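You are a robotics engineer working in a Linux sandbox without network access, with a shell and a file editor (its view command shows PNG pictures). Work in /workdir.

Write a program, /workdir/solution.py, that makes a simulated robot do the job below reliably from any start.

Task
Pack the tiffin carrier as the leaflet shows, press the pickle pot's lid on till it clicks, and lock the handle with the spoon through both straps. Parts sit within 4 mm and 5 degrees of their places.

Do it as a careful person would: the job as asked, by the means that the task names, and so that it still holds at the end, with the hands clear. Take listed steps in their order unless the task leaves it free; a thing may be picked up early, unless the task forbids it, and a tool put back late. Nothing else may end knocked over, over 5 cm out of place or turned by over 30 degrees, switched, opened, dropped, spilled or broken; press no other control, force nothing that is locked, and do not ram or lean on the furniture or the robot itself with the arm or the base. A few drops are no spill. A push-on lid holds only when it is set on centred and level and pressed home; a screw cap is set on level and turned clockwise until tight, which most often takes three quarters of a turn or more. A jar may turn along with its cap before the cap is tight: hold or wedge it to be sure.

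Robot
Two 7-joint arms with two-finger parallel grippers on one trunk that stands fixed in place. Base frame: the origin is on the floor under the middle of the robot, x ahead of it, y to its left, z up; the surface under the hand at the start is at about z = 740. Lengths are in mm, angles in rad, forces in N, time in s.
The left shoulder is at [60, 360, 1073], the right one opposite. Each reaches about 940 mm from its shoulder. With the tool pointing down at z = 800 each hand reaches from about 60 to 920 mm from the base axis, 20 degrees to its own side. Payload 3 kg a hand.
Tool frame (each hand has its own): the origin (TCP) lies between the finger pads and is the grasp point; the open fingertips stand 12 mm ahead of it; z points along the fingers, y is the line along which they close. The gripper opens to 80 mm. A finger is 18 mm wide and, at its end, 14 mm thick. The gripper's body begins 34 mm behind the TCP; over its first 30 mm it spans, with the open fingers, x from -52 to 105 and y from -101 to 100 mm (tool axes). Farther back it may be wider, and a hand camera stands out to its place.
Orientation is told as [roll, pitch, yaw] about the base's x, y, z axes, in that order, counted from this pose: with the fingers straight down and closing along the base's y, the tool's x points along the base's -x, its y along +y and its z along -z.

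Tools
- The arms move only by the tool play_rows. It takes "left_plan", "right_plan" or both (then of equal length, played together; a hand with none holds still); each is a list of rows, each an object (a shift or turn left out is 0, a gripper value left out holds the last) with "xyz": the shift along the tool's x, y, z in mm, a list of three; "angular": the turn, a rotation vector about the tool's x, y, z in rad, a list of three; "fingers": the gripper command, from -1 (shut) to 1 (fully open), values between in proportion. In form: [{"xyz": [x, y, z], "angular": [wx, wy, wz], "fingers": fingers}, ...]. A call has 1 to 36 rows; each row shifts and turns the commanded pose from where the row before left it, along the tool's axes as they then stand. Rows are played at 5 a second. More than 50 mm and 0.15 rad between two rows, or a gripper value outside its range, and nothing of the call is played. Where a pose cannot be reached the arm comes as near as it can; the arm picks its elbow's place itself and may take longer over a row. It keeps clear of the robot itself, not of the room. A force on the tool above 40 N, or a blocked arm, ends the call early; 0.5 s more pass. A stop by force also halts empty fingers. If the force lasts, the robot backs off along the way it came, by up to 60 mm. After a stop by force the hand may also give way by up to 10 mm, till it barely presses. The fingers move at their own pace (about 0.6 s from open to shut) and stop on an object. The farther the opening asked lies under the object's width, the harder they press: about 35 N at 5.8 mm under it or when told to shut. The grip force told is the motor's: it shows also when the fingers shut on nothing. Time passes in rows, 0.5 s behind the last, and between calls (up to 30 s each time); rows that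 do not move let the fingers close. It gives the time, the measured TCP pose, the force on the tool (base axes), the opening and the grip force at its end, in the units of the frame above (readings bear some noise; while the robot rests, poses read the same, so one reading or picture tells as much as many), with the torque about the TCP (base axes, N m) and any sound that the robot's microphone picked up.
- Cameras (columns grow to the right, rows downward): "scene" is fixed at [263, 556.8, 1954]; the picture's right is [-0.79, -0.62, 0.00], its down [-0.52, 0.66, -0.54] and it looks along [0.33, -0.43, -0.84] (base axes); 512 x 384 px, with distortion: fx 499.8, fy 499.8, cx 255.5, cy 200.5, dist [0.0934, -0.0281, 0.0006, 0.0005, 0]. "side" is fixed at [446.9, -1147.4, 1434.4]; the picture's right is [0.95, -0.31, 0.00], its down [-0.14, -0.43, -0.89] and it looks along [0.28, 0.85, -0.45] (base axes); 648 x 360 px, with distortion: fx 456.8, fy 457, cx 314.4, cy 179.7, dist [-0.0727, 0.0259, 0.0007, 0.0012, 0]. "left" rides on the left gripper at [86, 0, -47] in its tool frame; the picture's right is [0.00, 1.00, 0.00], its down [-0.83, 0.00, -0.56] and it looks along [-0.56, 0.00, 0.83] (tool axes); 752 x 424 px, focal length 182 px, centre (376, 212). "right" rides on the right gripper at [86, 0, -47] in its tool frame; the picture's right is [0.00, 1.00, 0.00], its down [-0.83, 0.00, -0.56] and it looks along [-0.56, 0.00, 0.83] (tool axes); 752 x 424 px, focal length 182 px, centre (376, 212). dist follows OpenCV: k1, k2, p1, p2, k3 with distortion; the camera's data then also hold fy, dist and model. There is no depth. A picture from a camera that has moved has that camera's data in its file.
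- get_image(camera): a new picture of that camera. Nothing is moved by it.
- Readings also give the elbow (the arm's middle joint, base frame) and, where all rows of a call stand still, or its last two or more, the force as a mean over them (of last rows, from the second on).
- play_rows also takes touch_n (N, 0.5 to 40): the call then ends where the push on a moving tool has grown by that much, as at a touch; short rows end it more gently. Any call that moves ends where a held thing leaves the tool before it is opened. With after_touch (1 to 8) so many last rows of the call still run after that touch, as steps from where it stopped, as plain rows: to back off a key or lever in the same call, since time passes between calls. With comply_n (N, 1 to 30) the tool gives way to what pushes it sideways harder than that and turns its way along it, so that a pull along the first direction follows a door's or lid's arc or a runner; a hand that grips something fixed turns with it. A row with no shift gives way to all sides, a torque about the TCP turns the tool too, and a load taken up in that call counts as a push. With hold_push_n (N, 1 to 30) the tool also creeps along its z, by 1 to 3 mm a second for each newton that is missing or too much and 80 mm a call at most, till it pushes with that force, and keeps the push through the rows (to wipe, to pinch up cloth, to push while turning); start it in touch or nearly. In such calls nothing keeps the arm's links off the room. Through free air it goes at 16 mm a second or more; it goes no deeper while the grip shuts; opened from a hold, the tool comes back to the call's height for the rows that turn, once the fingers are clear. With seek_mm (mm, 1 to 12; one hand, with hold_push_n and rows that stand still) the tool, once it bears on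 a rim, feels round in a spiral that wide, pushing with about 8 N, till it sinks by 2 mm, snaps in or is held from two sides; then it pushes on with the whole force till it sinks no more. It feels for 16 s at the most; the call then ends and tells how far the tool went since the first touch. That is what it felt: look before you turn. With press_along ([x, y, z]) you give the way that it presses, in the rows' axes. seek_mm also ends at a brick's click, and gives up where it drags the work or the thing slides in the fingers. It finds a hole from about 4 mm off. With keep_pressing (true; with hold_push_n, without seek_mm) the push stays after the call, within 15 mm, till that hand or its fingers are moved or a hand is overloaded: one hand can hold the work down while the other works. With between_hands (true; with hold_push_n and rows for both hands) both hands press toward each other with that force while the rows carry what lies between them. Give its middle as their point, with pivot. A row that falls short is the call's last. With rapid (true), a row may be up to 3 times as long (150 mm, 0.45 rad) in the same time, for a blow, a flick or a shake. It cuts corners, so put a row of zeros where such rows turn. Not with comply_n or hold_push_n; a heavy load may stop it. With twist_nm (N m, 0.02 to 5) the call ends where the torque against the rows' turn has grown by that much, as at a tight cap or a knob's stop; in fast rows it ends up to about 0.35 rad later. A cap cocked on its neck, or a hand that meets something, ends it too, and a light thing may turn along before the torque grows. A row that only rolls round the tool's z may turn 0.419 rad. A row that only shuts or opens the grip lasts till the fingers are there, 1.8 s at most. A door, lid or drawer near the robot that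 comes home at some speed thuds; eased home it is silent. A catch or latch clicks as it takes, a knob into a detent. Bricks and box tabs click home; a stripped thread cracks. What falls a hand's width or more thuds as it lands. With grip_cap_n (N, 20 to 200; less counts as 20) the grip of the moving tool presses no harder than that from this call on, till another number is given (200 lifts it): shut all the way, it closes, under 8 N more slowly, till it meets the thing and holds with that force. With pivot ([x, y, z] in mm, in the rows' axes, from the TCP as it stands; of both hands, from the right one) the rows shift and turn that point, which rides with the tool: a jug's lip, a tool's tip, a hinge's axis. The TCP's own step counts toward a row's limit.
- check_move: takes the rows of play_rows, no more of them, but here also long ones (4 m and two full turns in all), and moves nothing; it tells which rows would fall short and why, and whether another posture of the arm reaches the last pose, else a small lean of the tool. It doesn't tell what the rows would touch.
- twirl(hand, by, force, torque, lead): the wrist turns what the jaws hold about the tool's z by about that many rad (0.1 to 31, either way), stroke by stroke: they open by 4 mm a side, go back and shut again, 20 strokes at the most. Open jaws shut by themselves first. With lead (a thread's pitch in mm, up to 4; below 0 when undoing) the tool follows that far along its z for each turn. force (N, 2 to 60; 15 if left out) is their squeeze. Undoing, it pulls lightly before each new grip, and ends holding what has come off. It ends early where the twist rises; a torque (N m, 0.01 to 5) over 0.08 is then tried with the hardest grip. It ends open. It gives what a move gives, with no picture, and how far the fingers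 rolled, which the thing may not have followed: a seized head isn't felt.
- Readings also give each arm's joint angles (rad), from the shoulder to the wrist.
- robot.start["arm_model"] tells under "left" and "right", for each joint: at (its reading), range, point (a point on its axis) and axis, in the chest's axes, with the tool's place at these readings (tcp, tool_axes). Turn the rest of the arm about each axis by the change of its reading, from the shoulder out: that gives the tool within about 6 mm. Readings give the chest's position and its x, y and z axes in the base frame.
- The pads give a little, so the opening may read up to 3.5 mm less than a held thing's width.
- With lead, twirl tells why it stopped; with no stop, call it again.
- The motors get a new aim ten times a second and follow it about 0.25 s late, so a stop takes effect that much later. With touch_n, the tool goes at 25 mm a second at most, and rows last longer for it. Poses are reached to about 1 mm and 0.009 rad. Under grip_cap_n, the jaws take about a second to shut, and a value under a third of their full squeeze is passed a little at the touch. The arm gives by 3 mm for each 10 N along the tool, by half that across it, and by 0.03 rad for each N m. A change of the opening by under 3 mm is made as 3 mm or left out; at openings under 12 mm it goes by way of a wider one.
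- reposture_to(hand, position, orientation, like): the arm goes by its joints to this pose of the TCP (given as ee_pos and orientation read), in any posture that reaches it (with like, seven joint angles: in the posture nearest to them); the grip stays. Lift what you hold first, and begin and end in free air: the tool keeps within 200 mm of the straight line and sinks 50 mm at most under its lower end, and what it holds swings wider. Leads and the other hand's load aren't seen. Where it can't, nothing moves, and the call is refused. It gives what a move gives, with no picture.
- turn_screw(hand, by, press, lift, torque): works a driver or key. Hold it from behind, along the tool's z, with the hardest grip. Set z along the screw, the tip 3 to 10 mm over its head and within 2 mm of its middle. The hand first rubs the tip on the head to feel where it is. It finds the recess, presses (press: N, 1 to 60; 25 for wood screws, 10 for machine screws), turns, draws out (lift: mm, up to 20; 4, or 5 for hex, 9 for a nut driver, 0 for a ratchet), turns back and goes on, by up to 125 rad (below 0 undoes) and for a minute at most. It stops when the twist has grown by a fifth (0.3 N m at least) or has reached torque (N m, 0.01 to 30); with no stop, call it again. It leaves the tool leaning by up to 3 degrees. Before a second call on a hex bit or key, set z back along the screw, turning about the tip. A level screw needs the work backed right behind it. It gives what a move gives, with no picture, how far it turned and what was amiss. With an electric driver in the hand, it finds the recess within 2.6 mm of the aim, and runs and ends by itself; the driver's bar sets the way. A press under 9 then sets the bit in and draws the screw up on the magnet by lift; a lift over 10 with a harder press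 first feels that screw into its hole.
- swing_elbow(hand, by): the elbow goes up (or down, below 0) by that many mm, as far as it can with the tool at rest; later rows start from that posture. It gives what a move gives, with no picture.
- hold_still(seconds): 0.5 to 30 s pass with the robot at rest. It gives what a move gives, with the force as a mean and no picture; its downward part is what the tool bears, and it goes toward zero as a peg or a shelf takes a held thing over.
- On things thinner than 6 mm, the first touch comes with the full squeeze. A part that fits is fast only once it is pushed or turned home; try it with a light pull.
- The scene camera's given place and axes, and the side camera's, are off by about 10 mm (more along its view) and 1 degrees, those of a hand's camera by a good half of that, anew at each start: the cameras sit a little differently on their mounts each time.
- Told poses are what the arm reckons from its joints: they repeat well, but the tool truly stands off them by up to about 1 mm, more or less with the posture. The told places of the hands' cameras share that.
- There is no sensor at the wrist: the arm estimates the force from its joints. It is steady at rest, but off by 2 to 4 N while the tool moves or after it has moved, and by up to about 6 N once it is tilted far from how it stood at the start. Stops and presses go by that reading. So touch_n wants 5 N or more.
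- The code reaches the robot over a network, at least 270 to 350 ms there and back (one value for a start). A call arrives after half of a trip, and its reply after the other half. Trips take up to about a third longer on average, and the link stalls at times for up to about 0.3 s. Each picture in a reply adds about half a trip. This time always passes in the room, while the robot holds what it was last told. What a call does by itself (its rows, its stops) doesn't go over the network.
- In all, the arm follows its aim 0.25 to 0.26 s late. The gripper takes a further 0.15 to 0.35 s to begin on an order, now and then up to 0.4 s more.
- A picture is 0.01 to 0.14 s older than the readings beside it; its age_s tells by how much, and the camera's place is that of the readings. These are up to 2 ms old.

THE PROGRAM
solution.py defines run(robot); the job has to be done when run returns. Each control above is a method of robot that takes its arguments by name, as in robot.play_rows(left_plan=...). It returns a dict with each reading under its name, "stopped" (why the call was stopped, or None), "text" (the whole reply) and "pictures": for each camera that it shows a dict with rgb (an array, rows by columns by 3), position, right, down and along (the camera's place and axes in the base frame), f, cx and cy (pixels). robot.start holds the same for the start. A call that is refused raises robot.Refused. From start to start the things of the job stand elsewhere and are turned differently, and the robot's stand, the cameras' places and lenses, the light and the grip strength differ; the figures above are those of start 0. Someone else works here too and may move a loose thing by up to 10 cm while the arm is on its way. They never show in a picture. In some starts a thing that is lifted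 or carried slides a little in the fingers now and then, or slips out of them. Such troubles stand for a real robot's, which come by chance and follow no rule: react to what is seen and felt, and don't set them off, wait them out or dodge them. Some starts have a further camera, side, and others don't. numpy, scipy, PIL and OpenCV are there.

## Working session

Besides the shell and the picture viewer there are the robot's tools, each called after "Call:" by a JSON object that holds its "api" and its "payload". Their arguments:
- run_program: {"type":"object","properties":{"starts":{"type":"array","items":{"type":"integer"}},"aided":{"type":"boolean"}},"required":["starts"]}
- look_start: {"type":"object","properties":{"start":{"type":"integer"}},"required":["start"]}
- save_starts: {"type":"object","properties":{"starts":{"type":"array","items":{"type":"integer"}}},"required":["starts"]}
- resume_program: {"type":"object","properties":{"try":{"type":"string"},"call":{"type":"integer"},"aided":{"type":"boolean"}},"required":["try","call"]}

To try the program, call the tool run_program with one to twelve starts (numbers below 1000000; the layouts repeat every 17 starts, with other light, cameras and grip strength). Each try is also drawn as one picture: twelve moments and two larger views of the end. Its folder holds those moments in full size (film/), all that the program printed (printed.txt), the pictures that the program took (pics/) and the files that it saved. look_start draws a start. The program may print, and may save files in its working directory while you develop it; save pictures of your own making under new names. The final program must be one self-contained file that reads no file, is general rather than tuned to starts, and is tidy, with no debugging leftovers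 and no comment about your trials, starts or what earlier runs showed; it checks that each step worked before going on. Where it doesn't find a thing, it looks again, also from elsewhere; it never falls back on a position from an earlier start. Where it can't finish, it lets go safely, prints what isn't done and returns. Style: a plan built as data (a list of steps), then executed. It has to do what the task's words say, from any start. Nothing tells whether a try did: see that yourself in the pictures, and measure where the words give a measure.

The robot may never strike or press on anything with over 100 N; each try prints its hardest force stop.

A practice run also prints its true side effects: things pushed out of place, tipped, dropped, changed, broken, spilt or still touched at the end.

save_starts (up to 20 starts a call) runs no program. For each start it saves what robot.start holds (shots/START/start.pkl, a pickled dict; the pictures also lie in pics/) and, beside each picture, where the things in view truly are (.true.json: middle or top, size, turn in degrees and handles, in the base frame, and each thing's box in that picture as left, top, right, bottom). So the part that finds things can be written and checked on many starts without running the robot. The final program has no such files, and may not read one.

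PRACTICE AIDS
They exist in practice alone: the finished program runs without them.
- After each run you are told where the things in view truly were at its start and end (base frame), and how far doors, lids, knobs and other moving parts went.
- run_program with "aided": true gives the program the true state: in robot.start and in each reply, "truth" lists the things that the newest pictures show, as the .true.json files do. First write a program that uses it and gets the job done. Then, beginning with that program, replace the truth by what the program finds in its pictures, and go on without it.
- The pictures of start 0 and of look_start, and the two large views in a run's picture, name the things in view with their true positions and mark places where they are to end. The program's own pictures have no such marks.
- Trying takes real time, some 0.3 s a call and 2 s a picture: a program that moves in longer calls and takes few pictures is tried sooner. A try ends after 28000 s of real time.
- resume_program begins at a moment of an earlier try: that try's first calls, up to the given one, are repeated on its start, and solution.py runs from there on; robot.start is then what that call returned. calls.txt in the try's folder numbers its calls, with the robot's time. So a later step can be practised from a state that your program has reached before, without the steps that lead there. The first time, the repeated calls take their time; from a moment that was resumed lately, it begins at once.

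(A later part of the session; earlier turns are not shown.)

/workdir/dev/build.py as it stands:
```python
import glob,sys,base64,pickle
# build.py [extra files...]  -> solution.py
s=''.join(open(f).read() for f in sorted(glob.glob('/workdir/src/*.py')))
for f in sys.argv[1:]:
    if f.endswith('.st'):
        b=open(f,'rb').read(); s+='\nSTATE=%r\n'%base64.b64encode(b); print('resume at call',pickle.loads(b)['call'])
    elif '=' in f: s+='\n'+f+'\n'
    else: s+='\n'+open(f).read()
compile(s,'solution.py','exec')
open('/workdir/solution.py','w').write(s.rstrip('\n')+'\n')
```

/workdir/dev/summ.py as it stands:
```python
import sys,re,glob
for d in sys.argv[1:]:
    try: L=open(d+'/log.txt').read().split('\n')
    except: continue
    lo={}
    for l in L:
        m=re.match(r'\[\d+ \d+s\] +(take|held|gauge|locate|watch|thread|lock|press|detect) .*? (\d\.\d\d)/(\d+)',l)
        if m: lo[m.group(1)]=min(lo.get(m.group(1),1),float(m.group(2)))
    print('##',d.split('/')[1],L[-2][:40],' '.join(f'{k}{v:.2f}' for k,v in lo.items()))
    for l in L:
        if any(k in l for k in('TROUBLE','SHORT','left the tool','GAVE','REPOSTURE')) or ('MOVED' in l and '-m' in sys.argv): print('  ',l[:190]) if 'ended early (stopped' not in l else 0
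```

```bash
cd /workdir && cat dev/trace.py; echo ------; cat dev/drop.py; echo -----; ls runs/054_start6 runs/054_start1 runs/054_start9; python3 dev/summ.py runs/054_start6 runs/054_start1 runs/054_start9 | grep -v SHORT | cut -c1-200 | head -120
```

```text
# ---- development tracing (never part of the final file)
import pickle, sys, time, base64
np.set_printoptions(precision=2,suppress=True,linewidth=200)
LOG=open('log.txt','w'); CALLS=[0]; TRUE={}; NOW=[0]; PK=[None]; META={}; JOINTS=[]; STATE=None; AT=0; PRE=None; UPTO=99
NAMES={'tiffin frame':FRAME,'chicken rice tin':RICE,'curry tin':CURRY,'salad tin':SALAD,'pickle pot':POT,'pickle pot lid':POT_LID,'tiffin lid':LID,'tiffin handle':HANDLE,'tiffin spoon':SPOON,'leaflet':LEAFLET}
BYNAME={p.name:p for p in NAMES.values()}
def log(*a): print(f'[{CALLS[0]} {NOW[0]:.0f}s]',*a,file=LOG,flush=True)
def sp(P): return f"{P[:3,3].round(1)} y{np.degrees(yaw_of(P)):.1f} t{np.degrees(tilt_of(P)):.1f}"
def sd(A,B):
    d=inverse(A)@B; return f"{d[:3,3].round(1)} {np.degrees(rotation_vector(d)).round(1)}"
def tr(part):
    t=TRUE.get([n for n,p in NAMES.items() if p.name==part.name][0])
    return f"TRUE {[int(x) for x in t['centre']]} z{t['foot_top_z'][0]:.0f} y{t['yaw']:.0f} t{t['tilt']}" if t else ''
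def take_truth(r):
    t=r.get('truth')
    if isinstance(t,dict): t=t.get('things',[])
    for k in [k for k in t or [] if 'tilt' in k]:
        o=TRUE.get(k['name']); pk=PK[0]
        if o and (norm(np.subtract(o['centre'],k['centre']))>2.5 or abs(o['tilt']-k['tilt'])>1) and not (pk and pk.load and forms(pk.load.part)[0] is NAMES.get(k['name'])):
            log('   MOVED',k['name'],o['centre'],k['centre'],'yaw',o['yaw'],k['yaw'],'tilt',k['tilt'])
        TRUE[k['name']]=k
robot_model={n:[[-2.86234, 2.86234], [-1.72788, 1.72788], [-2.86234, 2.86234], [0.10472, 3.03687], [-2.86234, 2.86234], [-0.57596, 3.12414], [-3.64774, 2.07694]] for n in('left','right')}
def spy(robot):
    def note(r):
        CALLS[0]+=1; NOW[0]=r.get('time_s',NOW[0]); take_truth(r)
        if r.get('heard'): log('   HEARD',r['heard'])
        if r.get('stopped'): log('   STOP',r['stopped'][:70],r['left_ee_pos'],r['right_ee_pos'])
        return r
    class R:
        start=robot.start; Refused=robot.Refused
        def get_image(s,**k): return note(robot.get_image(**k))
        def play_rows(s,**k):
            r=note(robot.play_rows(**k))
            for n in('left','right'):
                j=r[n+'_joint angles']; m=robot_model[n]
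                if n+'_plan' in k: JOINTS.append((CALLS[0],n,j,r[n+'_ee_pos'],r[n+'_orientation']))
                if n+'_plan' in k and min(min(a-lo,hi-a) for a,(lo,hi) in zip(j,m))<.15: log('   LIMIT',n,j)
            return r
        def reposture_to(s,**k):
            r=note(robot.reposture_to(**k)); log('   REPOSTURE',k['hand'],[a for a in PK[0].arms if a.name==k['hand']][0].reading[k['hand']+'_joint angles'],r[k['hand']+'_joint angles'],r[k['hand']+'_ee_pos'],r[k['hand']+'_orientation']); return r
    take_truth(robot.start); return R()
_look=Arm.look
def look(self):
    v=_look(self); v.call=CALLS[0]; pk=PK[0]
    META[v.call]=dict(arm=self.name,mount=self.mount,opening=v.opening,load=(pk.load.part.name,pk.load.grip,pk.load.arm.name) if pk.load else None,
                      places={p.name:P for p,P in pk.layout.places.items()},packed=[p.name for p in pk.layout.packed],truth=dict(TRUE))
    return v
Arm.look=look
_play=Arm.play
def play(self,poses,*a,**k):
    want=poses[-1]; s=_play(self,poses,*a,**k)
    if s=='fell short': log('   SHORT',self.name,'want',sp(want),'is',sp(self.tool),'spare',self.spare_reach(want),self.wrist_turn(want),self.reading[self.name+'_joint angles'],[l[:300] for l in self.reading['text'].split('\n') if not l.startswith(('time','left','right','chest'))])
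    return s
Arm.play=play
_fit=fit_pose; FITS=[]
def fit_pose(outline,views,guess,play,*a):
    f=_fit(outline,views,guess,play,*a); return _note(f,outline,views,guess,play)
_along=fit_along
def fit_along(outline,views,guess,play):
    return _note(_along(outline,views,guess,play),outline,views,guess,play)
def _note(f,outline,views,guess,play):
    fr=sys._getframe(2); who=fr.f_code.co_name
    if who not in('fit','detect','<listcomp>','<genexpr>','fit_along'):
        if who=='close_in': who='take'
        part=fr.f_locals.get('base') or fr.f_locals.get('part')
        if who=='confirms': 
            if f.share<.7: log('     confirms',f'{f.share:.2f}/{f.count}')
        else: log('  ',who,getattr(outline,'__name__','').replace('_outline',''),'d',sd(guess,f.place),f'{f.share:.2f}/{f.count}',sp(f.place),tr(part) if isinstance(part,Part) else '')
        FITS.append((CALLS[0],who,[v.call for v in views],guess,f.place,play))
    return f
_held=held_pose
def held_pose(part,view,before):
    f=_held(part,view,before); pk=PK[0]
    log('   held',sd(before,f.place),f'{f.share:.2f}/{f.count} disp{displacement(part,f.place,before):.1f} o{view.opening} at',sp(view.tool@before),tr(part)); return f
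_hs=held_spoon
def held_spoon(views,behind,frame,load):
    f=_hs(views,behind,frame,load); g=behind.tool@inverse(load.grip)
    log('   held_spoon d',sd(g,f.place),f'{f.share:.2f}/{f.count}','tip,bowl in frame',(carry(inverse(frame)@f.place,[(-100,0,0),(78,0,0)])-(0,0,178.2)).ravel().round(1)); return f
_detect=detect
def detect(part,outline,chart,height,*a):
    f=_detect(part,outline,chart,height,*a); log(' detect',part.name,f and f'{sp(f.place)} {f.share:.2f}/{f.count}',tr(part)); return f
_told=told_shift
def told_shift(v,r):
    s=_told(v,r); log('TOLD',s); return s
_cal=calibrate_mount
def calibrate_mount(v,n):
    m=_cal(v,n); log('MOUNT',None if m is None else sd(NOMINAL_MOUNT,m)); return m
_take=Packer.take
def take(self,m):
    log("TAKE",m.part.name,m.arm.name,'lean',-np.degrees(np.arcsin(m.grip[2,0])).round(),f'cost {m.cost:.1f} to',sp(m.target)); return _take(self,m)
Packer.take=take
def _tinit(self,*a): Exception.__init__(self,*a); log('TROUBLE',*a)
Trouble.__init__=_tinit
def checkpoint(pk,n):
    L=pk.layout
    st=dict(call=CALLS[0],step=n,arms=[{k:v for k,v in a.__dict__.items() if k not in('robot','reading')} for a in pk.arms],TRUE=TRUE,
            L=dict(table=L.table,places={p.name:P for p,P in L.places.items()},packed=[p.name for p in L.packed],fixtures=[f.__dict__ for f in L.fixtures],worktop=L.worktop))
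    pickle.dump(st,open(f'state_{n}.st','wb'))
def run(robot):
    robot=spy(robot); first=0
    if STATE:
        st=pickle.loads(base64.b64decode(STATE)); pk=Packer.__new__(Packer); pk.arms=[]; pk.load=None; pk.astray=[]; pk.setbacks=0; pk.locking=None
        for d in st['arms']:
            a=Arm.__new__(Arm); a.__dict__.update(d); a.robot=robot; a.reading=robot.start; pk.arms.append(a)
        d=st['L']; pk.layout=Layout(d['table'],{BYNAME[n]:P for n,P in d['places'].items()},tuple(BYNAME[n] for n in d['packed']),[Solid(**f) for f in d['fixtures']],d['worktop'])
        CALLS[0]=st['call']; TRUE.update(st['TRUE']); first=st['step']
    else: pk=Packer(robot)
    PK[0]=pk
    try:
        if AT:
            CALLS[0]=AT
            for a in pk.arms: a.aim=a.tool
        if PRE: exec(PRE,globals(),dict(pk=pk))
        for n,step in list(enumerate(PLAN))[first:UPTO]:
            log('=====',n,step.words); t=time.process_time()
            if not pk.carry_out(step):
                pk.give_up(); print('Not done:',step.words); log('GAVE UP'); return
            for a in pk.arms[:1]: a.play([a.aim])
            checkpoint(pk,n+1)
        log('DONE'); print('done')
    finally:
        pickle.dump(dict(META=META,FITS=FITS,JOINTS=JOINTS,mounts={a.name:a.mount for a in pk.arms},told={a.name:a.told_mount for a in pk.arms}),open('meta.pk','wb'))
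_pull=Layout.pull
def pull(self,arms,part):
    m=_pull(self,arms,part); log('PULL',part.name,m and f'{m.arm.name} cost {m.cost:.1f} tool {sp(m.source@m.grip)} from {sp(m.source)} to {sp(m.target)}'); return m
Layout.pull=pull
------
# ---- development only: let parts go on the way
DROP={'pot lid':1,'tiffin lid':1,'handle':1,'spoon':1}; RNG=[None]; LATE=0.55
_go=Packer.go
def go(self,arm,target):
    L=self.load
    if RNG[0] is None: RNG[0]=np.random.default_rng(int(abs(sum(np.sum(p) for p in self.arms[0].reading['left_joint angles']))*1e4)+int(NOW[0]*10))
    if L and arm is L.arm and DROP.get(L.part.name) and sys._getframe(1).f_code.co_name in('line_up','lock'):
        DROP[L.part.name]-=1
        poses=way(arm,target,self.layout,[L.part],load_balls(L.part,inverse(L.grip)))
        k=int(len(poses)*RNG[0].uniform(LATE,1.0))+1
        arm.play(poses[:k])
        at=arm.aim@inverse(L.grip)
        log('DROP',L.part.name,f'row {k}/{len(poses)} height {at[2,3]-740:.0f} from frame {norm((at-self.layout.places[FRAME])[:2,3]):.0f}')
        arm.play([arm.aim]+poses[k:k+1],L.part.width+12)
        arm.play([arm.aim]*3); arm.look(); log('LANDED',tr(L.part))
        raise Trouble('dropped on purpose')
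    return _go(self,arm,target)
Packer.go=go
-----
runs/054_start1:
calls.txt
film
film.png
log.txt
meta.pk
pics
printed.txt
solution.py
state_1.st
state_2.st
state_3.st
state_4.st
state_5.st
state_6.st

runs/054_start6:
calls.txt
film
film.png
log.txt
meta.pk
pics
printed.txt
solution.py
state_1.st
state_10.st
state_11.st
state_12.st
state_13.st
state_2.st
state_3.st
state_4.st
state_5.st
state_6.st
state_7.st
state_8.st
state_9.st

runs/054_start9:
calls.txt
film
film.png
log.txt
meta.pk
pics
printed.txt
solution.py
state_1.st
state_2.st
state_3.st
state_4.st
state_5.st
state_6.st
state_7.st
state_8.st
state_9.st
## 054_start6 [1071 2080s] DONE detect0.50 take0.82 held0.50 locate0.66 gauge0.66 press0.82 watch0.68
   [138 256s]    STOP stopped in row 4 (left hand): the held thing left the tool; the comman [796.6, 215.1, 804.0] [418.9, -448.7, 1079.5]
   [162 293s]    STOP stopped in row 6 (left hand): the held thing left the tool; the comman [778.3, 136.1, 816.9] [418.5, -448.8, 1079.8]
   [256 429s] TROUBLE the pot lid is not in the fingers
   [286 471s] TROUBLE dropped on purpose
   [369 592s] TROUBLE dropped on purpose
   [428 681s] TROUBLE dropped on purpose
   [530 913s] TROUBLE no arm can get at the handle
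   [622 1128s] TROUBLE no arm can get at the handle
   [714 1351s] TROUBLE no arm can get at the handle
   [806 1576s] TROUBLE no arm can get at the handle
   [898 1797s] TROUBLE no arm can get at the handle
   [986 1952s] TROUBLE dropped on purpose
## 054_start1 [314 536s] GAVE UP detect0.69 take0.41 held0.51 locate0.54 gauge0.67
   [215 368s] TROUBLE dropped on purpose
   [230 391s] TROUBLE the pot lid lies the other way up
   [239 404s] TROUBLE the pot lid is not where it was
   [251 427s] TROUBLE the pot lid lies the other way up
   [260 440s] TROUBLE the pot lid is not where it was
   [272 461s] TROUBLE the pot lid lies the other way up
   [281 474s] TROUBLE the pot lid is not where it was
   [293 496s] TROUBLE the pot lid lies the other way up
   [299 508s] TROUBLE the pot lid is not where it was
   [311 530s] TROUBLE the pot lid lies the other way up
   [314 536s] GAVE UP
## 054_start9 [936 2284s] GAVE UP detect0.71 take0.93 held0.44 gauge0.69 locate0.03 press0.77
   [192 331s] TROUBLE dropped on purpose
   [275 448s] TROUBLE dropped on purpose
   [303 499s] TROUBLE dropped on purpose
   [375 667s] TROUBLE the handle is not to be seen
   [444 867s] TROUBLE the handle is not to be seen
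   [513 1062s] TROUBLE the handle is not to be seen
   [539 1149s]    REPOSTURE left [0.646, -0.794, -0.775, 2.56, -0.548, 1.258, 0.23] [-0.101, -0.564, -0.133, 2.594, -0.079, 1.108, -0.18] [420.1, 450.0, 1079.6] [0.0, -0.002, -0.002]
   [555 1208s]    REPOSTURE right [-1.115, -0.785, 0.754, 2.567, 0.539, 1.251, -0.716] [-0.141, -0.559, -0.096, 2.59, -0.058, 1.112, -0.199] [419.8, -450.5, 1079.9] [0.0, 0.004, 0.002]
   [584 1261s] TROUBLE the handle is not to be seen
   [653 1455s] TROUBLE the handle is not to be seen
   [679 1544s]    REPOSTURE left [0.56, -0.744, -0.703, 2.567, -0.483, 1.225, 0.182] [-0.101, -0.564, -0.133, 2.594, -0.077, 1.108, -0.178] [419.7, 449.5, 1079.3] [-0.002, -0.002, 0.0]
   [723 1652s] TROUBLE the handle is not to be seen
   [727 1691s]    REPOSTURE right [-1.124, -0.799, 0.764, 2.566, 0.55, 1.258, -0.716] [-0.138, -0.564, -0.098, 2.594, -0.058, 1.107, -0.197] [419.7, -449.8, 1080.2] [0.0, -0.002, 0.002]
   [793 1850s] TROUBLE the handle is not to be seen
   [819 1937s]    REPOSTURE left [0.553, -0.747, -0.703, 2.573, -0.478, 1.222, 0.175] [-0.098, -0.562, -0.134, 2.59, -0.079, 1.112, -0.175] [420.4, 449.3, 1080.1] [-0.002, 0.0, 0.002]
   [863 2046s] TROUBLE the handle is not to be seen
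   [904 2193s]    REPOSTURE right [-1.093, -0.78, 0.742, 2.573, 0.525, 1.239, -0.696] [-0.145, -0.56, -0.094, 2.592, -0.052, 1.11, -0.199] [419.7, -450.2, 1079.8] [0.003, 0.0, -0.004]
   [933 2246s] TROUBLE the handle is not to be seen
   [936 2284s] GAVE UP
```

```bash
cd /workdir && grep -n -A6 "DROP\|LANDED" runs/054_start1/log.txt | cut -c1-220 | head -30; grep -n -B1 -A6 "DROP handle" runs/054_start6/log.txt | cut -c1-220 | head -20; grep -n -B1 -A8 "DROP tiffin" runs/054_start9/log.txt | cut -c1-220 | head -24; sed -n 213,218p runs/054_start1/calls.txt | cut -c1-160
```

```text
114:[212 364s] DROP pot lid row 14/21 height 113 from frame 114
115-[213 366s]    HEARD thud
116:[215 368s] LANDED TRUE [679, 154, 748] z739 y-124 t175
117-[215 368s] TROUBLE dropped on purpose
118-[227 385s]  detect pot lid [681.2 155.9 742.6] y0.0 t0.0 0.82/169 TRUE [679, 154, 748] z739 y-124 t175
119-[227 385s]  detect pot lid None TRUE [679, 154, 748] z739 y-124 t175
120-[227 385s]    as_it_lies pot_lid d [-1.1  0.1  4.7] [-1.7  4.2  0.1] 0.90/185 [680.1 156.  744.7] y0.0 t4.5 TRUE [679, 154, 748] z739 y-124 t175
121-[227 385s]    as_it_lies pot_lid d [-0.  -0.   2.6] [0. 0. 0.] 0.81/166 [681.2 155.9 742.6] y0.0 t0.0 TRUE [679, 154, 748] z739 y-124 t175
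122-[227 385s] PULL pot lid left cost 7.0 tool [705.8 197.4 776.6] y140.0 t165.6 from [681.2 155.9 740. ] y20.0 t0.0 to [710.8 219.3 740. ] y20.0 t0.0
210-[424 670s]    held [ 0.5  0.3 -0.4] [ 0.4 -0.1  0.1] 0.95/126 disp0.9 o15.5 at [ 654.5 -354.1  754.4] y-78.5 t0.2 TRUE [656, -354, 779] z754 y-78 t0
211:[425 678s] DROP handle row 30/32 height 180 from frame 79
212-[426 680s]    HEARD thud
213-[428 681s] LANDED TRUE [828, -73, 765] z740 y91 t0
214-[428 681s] TROUBLE dropped on purpose
215-[440 699s]  detect handle [826.5 -72.7 741.8] y-89.1 t0.0 0.59/355 TRUE [828, -73, 765] z740 y91 t0
216-[440 699s]  detect handle None TRUE [828, -73, 765] z740 y91 t0
217-[440 699s]  detect handle None TRUE [828, -73, 765] z740 y91 t0
143-[271 441s]    held [ 0.6 -0.  -2. ] [-0.1 -0.3  0. ] 1.00/95 disp2.4 o27.0 at [ 630.9 -177.4  753.9] y-179.7 t0.1 TRUE [629, -180, 766] z752 y-63 t0
144:[272 445s] DROP tiffin lid row 16/16 height 207 from frame 70
145-[273 447s]    HEARD thud
146-[275 448s] LANDED TRUE [935, -179, 754] z740 y51 t180
147-[275 448s] TROUBLE dropped on purpose
148-[288 473s]  detect tiffin lid None TRUE [934, -179, 754] z740 y51 t180
149-[288 473s]    locate lid d [-2.9 -1.5 -3.2] [ 0.2 -0.  -0. ] 0.62/166 [749.8  49.5 878.8] y66.0 t0.2 TRUE [934, -179, 754] z740 y51 t180
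150-[288 473s] ===== 9 slip the handle over both straps
151-[288 473s] TAKE handle right lean -0.0 cost 5.9 to [749.6  52.7 910. ] y66.0 t0.0
152-[291 480s]    take handle d [ 0.2  0.1 -0.5] [ 0.  0. -0.] 0.98/215 [ 729.  -386.9  739.5] y34.3 t0.0 TRUE [728, -387, 765] z740 y34 t0
213 366.2 s play_rows
214 367.6 s play_rows
215 368.0 s get_image
216 369.2 s play_rows
217 370.3 s play_rows
218 371.3 s play_rows
```

```bash
cd /workdir && python3 dev/build.py dev/trace.py runs/054_start1/state_6.st AT=215 'PRE="pk.astray=[POT_LID]; pk.layout=pk.layout.moved(POT_LID,upright((680,150,740))); [a.set_opening(60) for a in pk.arms]; pk.recover()"' UPTO=9
```

```text
resume at call 200
```

Call:
{"api": "resume_program", "payload": {"try": "054_start1", "call": 215, "aided": true}}

```text
start 1: the program ran to its end; ended at 747 s after 220 calls; force stops 0; side effects: none; picture: runs/056_start1/film.png
truly, at the start (base frame, mm): tiffin frame middle [814.0, 30.0, 837.0], turned 44.0 degrees; chicken rice tin middle [664.0, 269.0, 766.0], turned -92.0 degrees; curry tin middle [808.0, -133.0, 766.0], turned 179.0 degrees; salad tin middle [825.0, 257.0, 766.0], turned -179.0 degrees; pickle pot middle [683.0, 490.0, 754.0], turned -124.0 degrees; tiffin lid middle [612.0, -159.0, 754.0], turned -90.0 degrees; tiffin handle middle [720.0, -372.0, 765.0], turned -80.0 degrees; tiffin spoon middle [605.0, 94.0, 759.0], turned -110.0 degrees; pickle pot lid middle [589.0, 429.0, 746.0], turned -44.0 degrees; spoon rest middle [605.0, 94.0, 749.0], turned -110.0 degrees
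truly, at the end (base frame, mm): tiffin frame middle [725.0, 85.0, 837.0], turned 69.0 degrees; chicken rice tin middle [724.0, 86.0, 770.0], turned 154.0 degrees; curry tin middle [725.0, 86.0, 816.0], turned -151.0 degrees; salad tin middle [724.0, 86.0, 862.0], turned 131.0 degrees; pickle pot middle [724.0, 86.0, 860.0], turned 162.0 degrees; tiffin lid middle [725.0, 86.0, 896.0], turned -126.0 degrees; tiffin handle middle [720.0, -372.0, 765.0], turned -80.0 degrees; tiffin spoon middle [605.0, 94.0, 759.0], turned -110.0 degrees; pickle pot lid middle [724.0, 86.0, 872.0], turned 160.0 degrees; spoon rest middle [605.0, 94.0, 749.0], turned -110.0 degrees; leaflet middle [1063.0, 18.0, 873.0], turned -100.0 degrees
Trying to lay the pot's lid on the pot: the pot lid lies the other way up.
Trying to lay the pot's lid on the pot: the pot lid is not where it was.
Trying to lay the pot's lid on the pot: the pot lid lies the other way up.
Trying to lay the pot's lid on the pot: the pot lid lies the other way up.
Trying to lay the tiffin lid on the salad tin: a move ended early (stopped in row 7 (left hand): the held thing left the tool; the commanded pose is now the measured one).
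done
```

```bash
cd /workdir && cut -c1-210 runs/056_start1/log.txt | head -120
```

```text
[216 369s]    MOVED pickle pot lid [589.0, 429.0, 746.0] [679.0, 154.0, 748.0] yaw -44.0 -124.0 tilt 175
[228 387s]  detect pot lid [680.4 155.9 743.8] y0.0 t0.0 0.92/191 TRUE [679, 154, 748] z739 y-124 t175
[228 387s]  detect pot lid None TRUE [679, 154, 748] z739 y-124 t175
[228 387s]    as_it_lies pot_lid d [-0.5  0.2  4.9] [ 1.9  1.5 -0. ] 0.93/192 [679.9 156.1 744.9] y-0.0 t2.4 TRUE [679, 154, 748] z739 y-124 t175
[228 387s]    as_it_lies pot_lid d [ 0.  -0.   3.7] [0. 0. 0.] 0.92/190 [680.4 155.9 743.7] y0.0 t0.0 TRUE [679, 154, 748] z739 y-124 t175
[228 387s] ===== 6 lay the pot's lid on the pot
[228 387s] PULL pot lid left cost 6.4 tool [705.  197.4 777.4] y140.0 t165.6 from [680.4 155.9 740. ] y20.0 t0.0 to [710.  219.3 740. ] y20.0 t0.0
[231 393s]    take pot_lid d [ 0.3 -2.6  0.9] [0. 0. 0.] 0.72/49 [681.6 153.5 740.9] y20.0 t0.0 TRUE [679, 154, 748] z739 y-124 t175
[231 393s] TROUBLE the pot lid lies the other way up
[233 396s] PULL pot lid left cost 7.0 tool [693.9 198.5 778. ] y150.0 t154.8 from [681.6 153.5 740. ] y60.0 t0.0 to [705.6 219.3 740. ] y60.0 t0.0
[236 400s]    take pot_lid d [ 0.1 -0.7  0.4] [0. 0. 0.] 0.65/44 [682.3 153.2 740.4] y60.0 t0.0 TRUE [679, 154, 748] z739 y-124 t175
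[236 400s]      confirms 0.63/43
[238 402s]    take pot_lid d [1.1 3.  3.3] [0. 0. 0.] 0.63/88 [680.2 155.7 743.3] y60.0 t0.0 TRUE [679, 154, 748] z739 y-124 t175
[238 402s]      confirms 0.58/40
[240 406s]    take pot_lid d [-0.  -0.   3.2] [0. 0. 0.] 0.52/100 [680.2 155.7 743.2] y60.0 t0.0 TRUE [679, 154, 748] z739 y-124 t175
[240 406s]      confirms 0.35/19
[240 406s] TROUBLE the pot lid is not where it was
[249 421s]  detect pot lid [680.9 155.8 743.4] y0.0 t0.0 0.89/183 TRUE [679, 154, 748] z739 y-124 t175
[249 421s]  detect pot lid None TRUE [679, 154, 748] z739 y-124 t175
[249 421s]    as_it_lies pot_lid d [-0.8  0.1  5.2] [ 1.3  2.4 -0. ] 0.92/188 [680.  155.9 745.2] y-0.0 t2.7 TRUE [679, 154, 748] z739 y-124 t175
[249 421s]    as_it_lies pot_lid d [-0.  -0.   3.5] [0. 0. 0.] 0.89/184 [680.8 155.8 743.5] y0.0 t0.0 TRUE [679, 154, 748] z739 y-124 t175
[249 421s] PULL pot lid left cost 6.4 tool [705.4 197.3 777.4] y140.0 t165.6 from [680.9 155.8 740. ] y20.0 t0.0 to [710.4 219.3 740. ] y20.0 t0.0
[252 427s]    take pot_lid d [-0.1 -2.4  0.9] [0.5 0.1 0. ] 0.72/49 [681.6 153.6 740.9] y20.0 t0.5 TRUE [679, 154, 748] z739 y-124 t175
[252 427s] TROUBLE the pot lid lies the other way up
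[254 431s] PULL pot lid left cost 6.9 tool [694.  198.3 778.3] y149.9 t155.1 from [681.6 153.6 740. ] y60.0 t0.5 to [705.6 219.4 740.4] y60.0 t0.5
[257 434s]    take pot_lid d [ 0.2 -0.9  1. ] [ 0.2 -0.3  0. ] 0.67/46 [682.4 153.3 741. ] y60.0 t0.9 TRUE [679, 154, 748] z739 y-124 t175
[257 434s]      confirms 0.67/46
[259 437s]    take pot_lid d [0.6 2.5 2.6] [-3.1  1.3 -0. ] 0.78/109 [680.6 155.  742.6] y60.0 t2.5 TRUE [679, 154, 748] z739 y-124 t175
[261 440s]    take pot_lid d [-0.  -0.3  2.2] [-2.   0.9  0. ] 0.89/171 [680.8 154.9 742.2] y59.9 t4.7 TRUE [679, 154, 748] z739 y-124 t175
[262 445s]    STOP stopped in row 17 (left hand): the force on the tool changed by as muc [690.8, 200.7, 764.7] [418.8, -449.3, 1078.7]
[263 451s]    MOVED pickle pot lid [678.0, 154.0, 748.0] [690.0, 219.0, 746.0] yaw -124.0 -137.0 tilt 180
[272 466s]  detect pot lid [691.2 220.8 742.7] y0.0 t0.0 0.99/202 TRUE [690, 220, 746] z740 y-137 t180
[272 466s]  detect pot lid None TRUE [690, 220, 746] z740 y-137 t180
[272 466s]    as_it_lies pot_lid d [-0.3  0.1  3.4] [ 1.8  2.2 -0. ] 1.00/205 [690.9 220.9 743.4] y0.0 t2.8 TRUE [690, 220, 746] z740 y-137 t180
[272 466s]    as_it_lies pot_lid d [-0.   0.   2.8] [0. 0. 0.] 0.98/201 [691.2 220.8 742.8] y0.0 t0.0 TRUE [690, 220, 746] z740 y-137 t180
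[272 466s] TAKE pot lid left lean -0.0 cost 2.8 to [725.5  86.7 867.5] y-70.6 t0.0
[275 472s]    take pot_lid d [0.9 0.1 0.2] [-0.1  0.2 -0. ] 0.94/65 [691.3 219.9 740.2] y-90.0 t0.2 TRUE [690, 220, 746] z740 y-137 t180
[275 472s] TROUBLE the pot lid lies the other way up
[277 476s] TAKE pot lid left lean -0.0 cost 14.3 to [691.3 219.9 740. ] y-90.0 t0.2
[281 487s]    take pot_lid d [-0.4 -0.4  0.4] [-0.1  0.1 -0. ] 0.93/63 [691.  220.2 740.4] y-90.0 t0.3 TRUE [690, 220, 746] z740 y-137 t180
[283 490s]    take pot_lid d [-0.5  0.3  0.8] [-0.  -0.5 -0. ] 0.96/132 [691.2 220.7 740.8] y-90.0 t0.3 TRUE [690, 220, 746] z740 y-137 t180
[285 493s]    take pot_lid d [ 0.6 -0.1 -0.1] [-0.1 -0.4  0. ] 0.93/189 [691.1 220.1 739.9] y-90.0 t0.7 TRUE [690, 220, 746] z740 y-137 t180
[289 499s]    held [ 0.3  0.1 -0. ] [ 0.2 -0.4 -0. ] 1.00/51 disp0.4 o46.1 at [691.6 220.2 754.3] y-89.7 t0.3 TRUE [690, 219, 760] z754 y-137 t180
[308 550s]    held [2.  0.2 1.7] [ 0.1  0.  -0. ] 0.98/48 disp2.6 o46.1 at [ 613.1 -162.9 1127.7] y83.5 t24.2 TRUE [613, -164, 1135] z1117 y36 t24
[310 556s]    held [-0.2 -0.   0.4] [ 0.2 -0.2  0. ] 1.00/49 disp0.6 o46.1 at [ 705.3 -207.4  753.8] y-29.9 t0.2 TRUE [704, -207, 760] z754 y-75 t0
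[312 560s]    STOP stopped in row 4 (right hand): the force on the tool changed by as muc [418.9, 451.4, 1079.3] [702.9, -204.7, 755.5]
[313 562s]    MOVED pickle pot lid [704.0, -206.0, 751.0] [705.0, -206.0, 746.0] yaw -75.0 -72.0 tilt 0
[316 564s]    locate pot_lid d [ 0.4 -0.2 -0.2] [-0.5 -0.6 -0. ] 0.97/67 [ 705.8 -206.6  739.8] y-30.0 t0.7 TRUE [705, -206, 746] z740 y-72 t0
[320 568s]    locate pot_lid d [ 0.6 -0.1 -0.4] [-0.8 -0.3 -0. ] 0.94/195 [ 706.1 -206.6  739.6] y-30.0 t0.8 TRUE [705, -206, 746] z740 y-72 t0
[320 568s] TAKE pot lid right lean -12.0 cost 7.3 to [725.5  86.7 867.5] y-150.6 t0.0
[323 572s]    take pot_lid d [ 0.1  0.2 -0.6] [-0.   0.5 -0. ] 0.97/66 [ 706.2 -206.5  739.4] y-20.0 t0.5 TRUE [705, -206, 746] z740 y-72 t0
[325 574s]    take pot_lid d [-0.4 -0.   0.1] [-0.1 -0.4 -0. ] 0.96/132 [ 705.9 -206.4  740.1] y-20.0 t0.1 TRUE [705, -206, 746] z740 y-72 t0
[327 578s]    take pot_lid d [-0.  -0.   0.2] [ 0.3 -0.4  0. ] 0.98/204 [ 705.8 -206.5  740.2] y-20.0 t0.4 TRUE [705, -206, 746] z740 y-72 t0
[331 583s]    held [-1.1  0.  -1.4] [-0.   0.1  0. ] 1.00/51 disp1.8 o46.4 at [ 705.7 -205.9  755. ] y-19.7 t0.2 TRUE [705, -205, 758] z753 y-72 t0
[334 596s]    held [ 0.9  0.1 -1.2] [ 0.4  1.7 -0. ] 0.96/49 disp2.3 o46.4 at [760.8  26.1 945.6] y-151.1 t0.1 TRUE [759, 27, 950] z943 y159 t2
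[334 596s]    gauge pot d [ 0.3 -1.1  0.3] [0. 0. 0.] 0.86/88 [724.4  86.8 846.3] y-110.6 t0.0 TRUE [724, 88, 860] z846 y161 t0
[336 598s]    held [ 0.2  0.  -0.2] [0.1 0.2 0. ] 1.00/51 disp0.3 o46.4 at [723.7  86.6 946.7] y-150.4 t0.2 TRUE [723, 88, 952] z946 y160 t1
[336 598s]    gauge pot d [0.  0.1 0.6] [0. 0. 0.] 0.86/176 [724.5  86.8 846.6] y-110.6 t0.0 TRUE [724, 88, 860] z846 y161 t0
[338 600s]    held [ 0.2  0.  -0.1] [0.1 0.3 0. ] 1.00/51 disp0.4 o46.4 at [724.7  86.8 940.9] y-150.4 t0.5 TRUE [724, 88, 946] z941 y160 t0
[338 600s]    gauge pot d [ 0.  -0.   0.7] [0. 0. 0.] 0.86/258 [724.5  86.7 846.7] y-110.6 t0.0 TRUE [724, 88, 860] z846 y161 t0
[340 602s]    held [ 0.3  0.  -0.2] [0.1 0.5 0. ] 1.00/51 disp0.5 o46.4 at [724.8  86.7 929.2] y-150.9 t0.2 TRUE [724, 88, 935] z929 y159 t0
[342 604s]    held [ 0.3  0.1 -0.2] [0.3 0.3 0. ] 1.00/51 disp0.5 o46.4 at [724.   86.6 912.1] y-150.9 t0.2 TRUE [723, 88, 918] z912 y159 t0
[344 606s]    held [ 0.1  0.  -0.2] [ 0.  -0.3 -0. ] 1.00/51 disp0.4 o46.4 at [724.3  86.5 894.5] y-150.4 t0.2 TRUE [724, 88, 900] z894 y160 t0
[346 609s]    held [ 0.3  0.  -0.2] [-0.1 -0.1 -0. ] 0.88/45 disp0.4 o46.4 at [724.4  86.6 877.2] y-150.4 t0.6 TRUE [724, 88, 883] z877 y160 t0
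[347 613s]    STOP stopped in row 13 (right hand): the force on the tool changed by as mu [419.0, 451.5, 1079.3] [725.6, 88.2, 881.9]
[351 617s]    locate pot_lid d [ 0.   0.2 -0.5] [-1.3 -1.   0. ] 0.71/34 [724.6  86.5 867. ] y-150.6 t1.6 TRUE [724, 88, 873] z867 y160 t0
[355 621s]    locate pot_lid d [-0.1 -0.  -0.6] [-0.4 -0.8 -0. ] 0.62/98 [724.5  86.8 866.9] y-150.6 t0.9 TRUE [724, 88, 873] z867 y160 t0
[356 623s] ===== 7 press the pot's lid on till it clicks
[361 636s]    press pot_lid d [-2.4  0.7 -0.8] [0. 0. 0.] 0.81/56 [725.4  89.3 866.7] y-70.6 t0.0 TRUE [724, 88, 873] z867 y160 t0
[365 641s]    press pot_lid d [-1.9  0.7 -1.2] [0. 0. 0.] 0.86/119 [725.6  88.8 866.3] y-70.6 t0.0 TRUE [724, 88, 873] z867 y160 t0
[365 641s]    press outline d [-0.1 -0.1 -0.4] [0.  0.  1.3] 0.72/414 [725.4  86.9 739.6] y-109.3 t0.0 TRUE [724, 88, 873] z867 y160 t0
[367 646s]    STOP stopped in row 10 (left hand): the force on the tool changed by as muc [725.1, 88.4, 890.8] [417.8, -448.0, 1079.6]
[371 651s]    HEARD snap
[376 656s] ===== 8 lay the tiffin lid on the salad tin
[376 656s] TAKE tiffin lid left lean -0.0 cost 0.2 to [725.5  86.7 882. ] y-70.6 t0.0
[379 660s]    take lid d [-0.6  1.6  0.8] [0. 0. 0.] 1.00/132 [ 613.1 -158.2  740.8] y-40.0 t0.0 TRUE [612, -159, 754] z740 y-90 t0
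[381 662s]    take lid d [-0.1 -0.1  0.1] [0. 0. 0.] 1.00/264 [ 613.  -158.2  740.1] y-40.0 t0.0 TRUE [612, -159, 754] z740 y-90 t0
[383 665s]    take lid d [-0.   0.1 -0.1] [0. 0. 0.] 0.99/361 [ 613.  -158.1  739.9] y-40.0 t0.0 TRUE [612, -159, 754] z740 y-90 t0
[387 671s]    held [ 0.1 -0.  -0.8] [ 0.  -0.3 -0. ] 0.95/77 disp1.1 o27.0 at [ 613.1 -158.6  754. ] y-40.2 t0.1 TRUE [612, -160, 768] z753 y-90 t0
[388 674s]    STOP stopped in row 7 (left hand): the held thing left the tool; the comman [583.4, -51.8, 853.5] [417.8, -447.9, 1079.7]
[388 674s] TROUBLE a move ended early (stopped in row 7 (left hand): the held thing left the tool; the commanded pose is now the measured one)
[401 696s]  detect tiffin lid [575.4 -69.3 741. ] y0.0 t0.0 1.00/396 TRUE [575, -69, 754] z740 y-96 t0
[401 696s]    as_it_lies lid d [0.1 0.1 0.9] [ 0.3 -0.6 -0. ] 1.00/396 [575.5 -69.2 740.9] y-0.0 t0.7 TRUE [575, -69, 754] z740 y-96 t0
[401 696s]    as_it_lies lid d [-0.  0.  1.] [0. 0. 0.] 1.00/396 [575.4 -69.3 741. ] y0.0 t0.0 TRUE [575, -69, 754] z740 y-96 t0
[401 696s] TAKE tiffin lid left lean -0.0 cost 0.1 to [725.5  86.7 882. ] y-70.6 t0.0
[405 705s]    take lid d [-0.8  1.3  0.7] [0. 0. 0.] 1.00/132 [575.6 -67.8 740.7] y-40.0 t0.0 TRUE [575, -69, 754] z740 y-96 t0
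[407 707s]    take lid d [0.1 0.1 0.1] [0. 0. 0.] 1.00/264 [575.8 -67.8 740.1] y-40.0 t0.0 TRUE [575, -69, 754] z740 y-96 t0
[409 711s]    take lid d [ 0.1 -0.  -0.1] [0. 0. 0.] 0.99/362 [575.8 -67.8 739.9] y-40.0 t0.0 TRUE [575, -69, 754] z740 y-96 t0
[413 716s]    held [ 0.6 -0.  -1. ] [ 0.1 -0.4  0. ] 0.94/77 disp1.5 o27.0 at [575.7 -67.3 754.5] y-40.2 t0.2 TRUE [575, -69, 768] z754 y-96 t0
[415 721s]    held [0.2 0.  0. ] [ 0.1 -0.2 -0. ] 0.71/61 disp0.4 o27.0 at [659.9  64.3 947. ] y-70.4 t0.3 TRUE [659, 63, 961] z947 y-126 t0
[415 721s]    gauge outline d [-0.2 -0.   0.1] [ 0.   0.  -2.3] 0.71/137 [725.6  86.9 740.1] y-112.9 t0.0 TRUE [725, 85, 837] z740 y69 t0
[417 723s]    held [-0.  -0.1 -0.2] [-0.3  0.2 -0. ] 0.76/59 disp0.6 o27.0 at [725.5  86.3 946.6] y-73.1 t0.3 TRUE [724, 85, 961] z946 y-129 t1
[417 723s]    gauge outline d [ 0.5 -0.2  0.2] [0. 0. 2.] 0.70/254 [725.2  86.5 740.2] y-110.8 t0.0 TRUE [725, 85, 837] z740 y69 t0
[419 725s]    held [-0.1 -0.  -0.1] [-0.2  0.2 -0. ] 0.78/61 disp0.4 o27.0 at [725.5  86.6 940.5] y-71.1 t0.4 TRUE [724, 85, 955] z940 y-127 t0
[419 725s]    gauge outline d [-0.1  0.1 -0.1] [0.  0.  0.2] 0.71/382 [725.3  86.7 739.9] y-110.6 t0.0 TRUE [725, 85, 837] z740 y69 t0
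[421 728s]    held [-0.1 -0.1 -0.2] [-0.3  0.2 -0. ] 0.77/60 disp0.6 o27.0 at [725.   86.8 929.2] y-70.5 t0.3 TRUE [724, 86, 944] z929 y-126 t1
[423 730s]    held [-0.1 -0.  -0.1] [-0.2  0.2 -0. ] 0.85/68 disp0.4 o27.0 at [725.3  86.  912.4] y-70.5 t0.4 TRUE [724, 85, 927] z912 y-126 t1
[425 733s]    held [-0.  -0.  -0.1] [-0.2  0.1 -0. ] 0.85/69 disp0.3 o27.0 at [725.8  86.8 890.5] y-71.0 t0.4 TRUE [724, 86, 905] z891 y-127 t0
[426 737s]    STOP stopped in row 13 (left hand): the force on the tool changed by as muc [724.6, 87.2, 907.5] [419.4, -449.8, 1078.6]
[430 741s]    locate lid d [-0.2  0.7 -0.3] [ 0.1 -0.1  0. ] 0.99/106 [725.9  87.1 881.7] y-70.6 t0.1 TRUE [725, 86, 896] z882 y-126 t0
[434 745s]    locate lid d [-0.2  0.7 -0.3] [ 0.1 -0.2 -0. ] 0.97/330 [725.9  87.1 881.7] y-70.6 t0.2 TRUE [725, 86, 896] z882 y-126 t0
[435 746s] DONE
```

```bash
cd /workdir && python3 dev/build.py dev/trace.py runs/054_start6/state_9.st AT=428 'PRE="pk.astray=[HANDLE]; pk.layout=pk.layout.moved(HANDLE,upright((800,-90,740))); [a.set_opening(36) for a in pk.arms]; pk.recover()"'
```

```text
resume at call 413
```

Call:
{"api": "resume_program", "payload": {"try": "054_start6", "call": 428, "aided": true}}

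```text
start 6: the program ran to its end; ended at 900 s after 144 calls; force stops 0; side effects: none; picture: runs/057_start6/film.png
truly, at the start (base frame, mm): tiffin frame middle [813.0, 85.0, 837.0], turned -96.0 degrees; chicken rice tin middle [581.0, 283.0, 766.0], turned -84.0 degrees; curry tin middle [831.0, -162.0, 766.0], turned -132.0 degrees; salad tin middle [840.0, 252.0, 766.0], turned -111.0 degrees; pickle pot middle [691.0, 276.0, 754.0], turned 40.0 degrees; tiffin lid middle [636.0, -197.0, 754.0], turned -78.0 degrees; tiffin handle middle [656.0, -354.0, 765.0], turned -78.0 degrees; tiffin spoon middle [627.0, 18.0, 759.0], turned -116.0 degrees; pickle pot lid middle [734.0, 414.0, 746.0], turned 4.0 degrees; spoon rest middle [627.0, 18.0, 749.0], turned -116.0 degrees
truly, at the end (base frame, mm): tiffin frame middle [714.0, -16.0, 837.0], turned -109.0 degrees; chicken rice tin middle [715.0, -16.0, 770.0], turned 174.0 degrees; curry tin middle [715.0, -15.0, 816.0], turned -172.0 degrees; salad tin middle [714.0, -15.0, 862.0], turned 173.0 degrees; pickle pot middle [714.0, -15.0, 860.0], turned -19.0 degrees; tiffin lid middle [715.0, -15.0, 896.0], turned -97.0 degrees; tiffin handle middle [714.0, -16.0, 935.0], turned 70.0 degrees; tiffin spoon middle [710.0, -27.0, 915.0], turned -110.0 degrees; pickle pot lid middle [714.0, -15.0, 872.0], turned -56.0 degrees
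done
```

```bash
cd /workdir && python3 dev/summ.py runs/057_start6 | grep -v SHORT | cut -c1-200; python3 dev/build.py && awk 'length>120' solution.py | wc -l && wc -l solution.py && grep -n "open(\|pickle\|truth\|TRUE\|start[0-9]" solution.py | grep -v "pickle pot" ; python3 -m pyflakes solution.py 2>&1 | head; cp solution.py dev/clean_058.py
```

```text
## 057_start6 [572 900s] DONE detect0.72 take0.90 held0.77 locate0.75 gauge0.73 watch0.64
0
2301 solution.py
python3.13: No module named pyflakes
```

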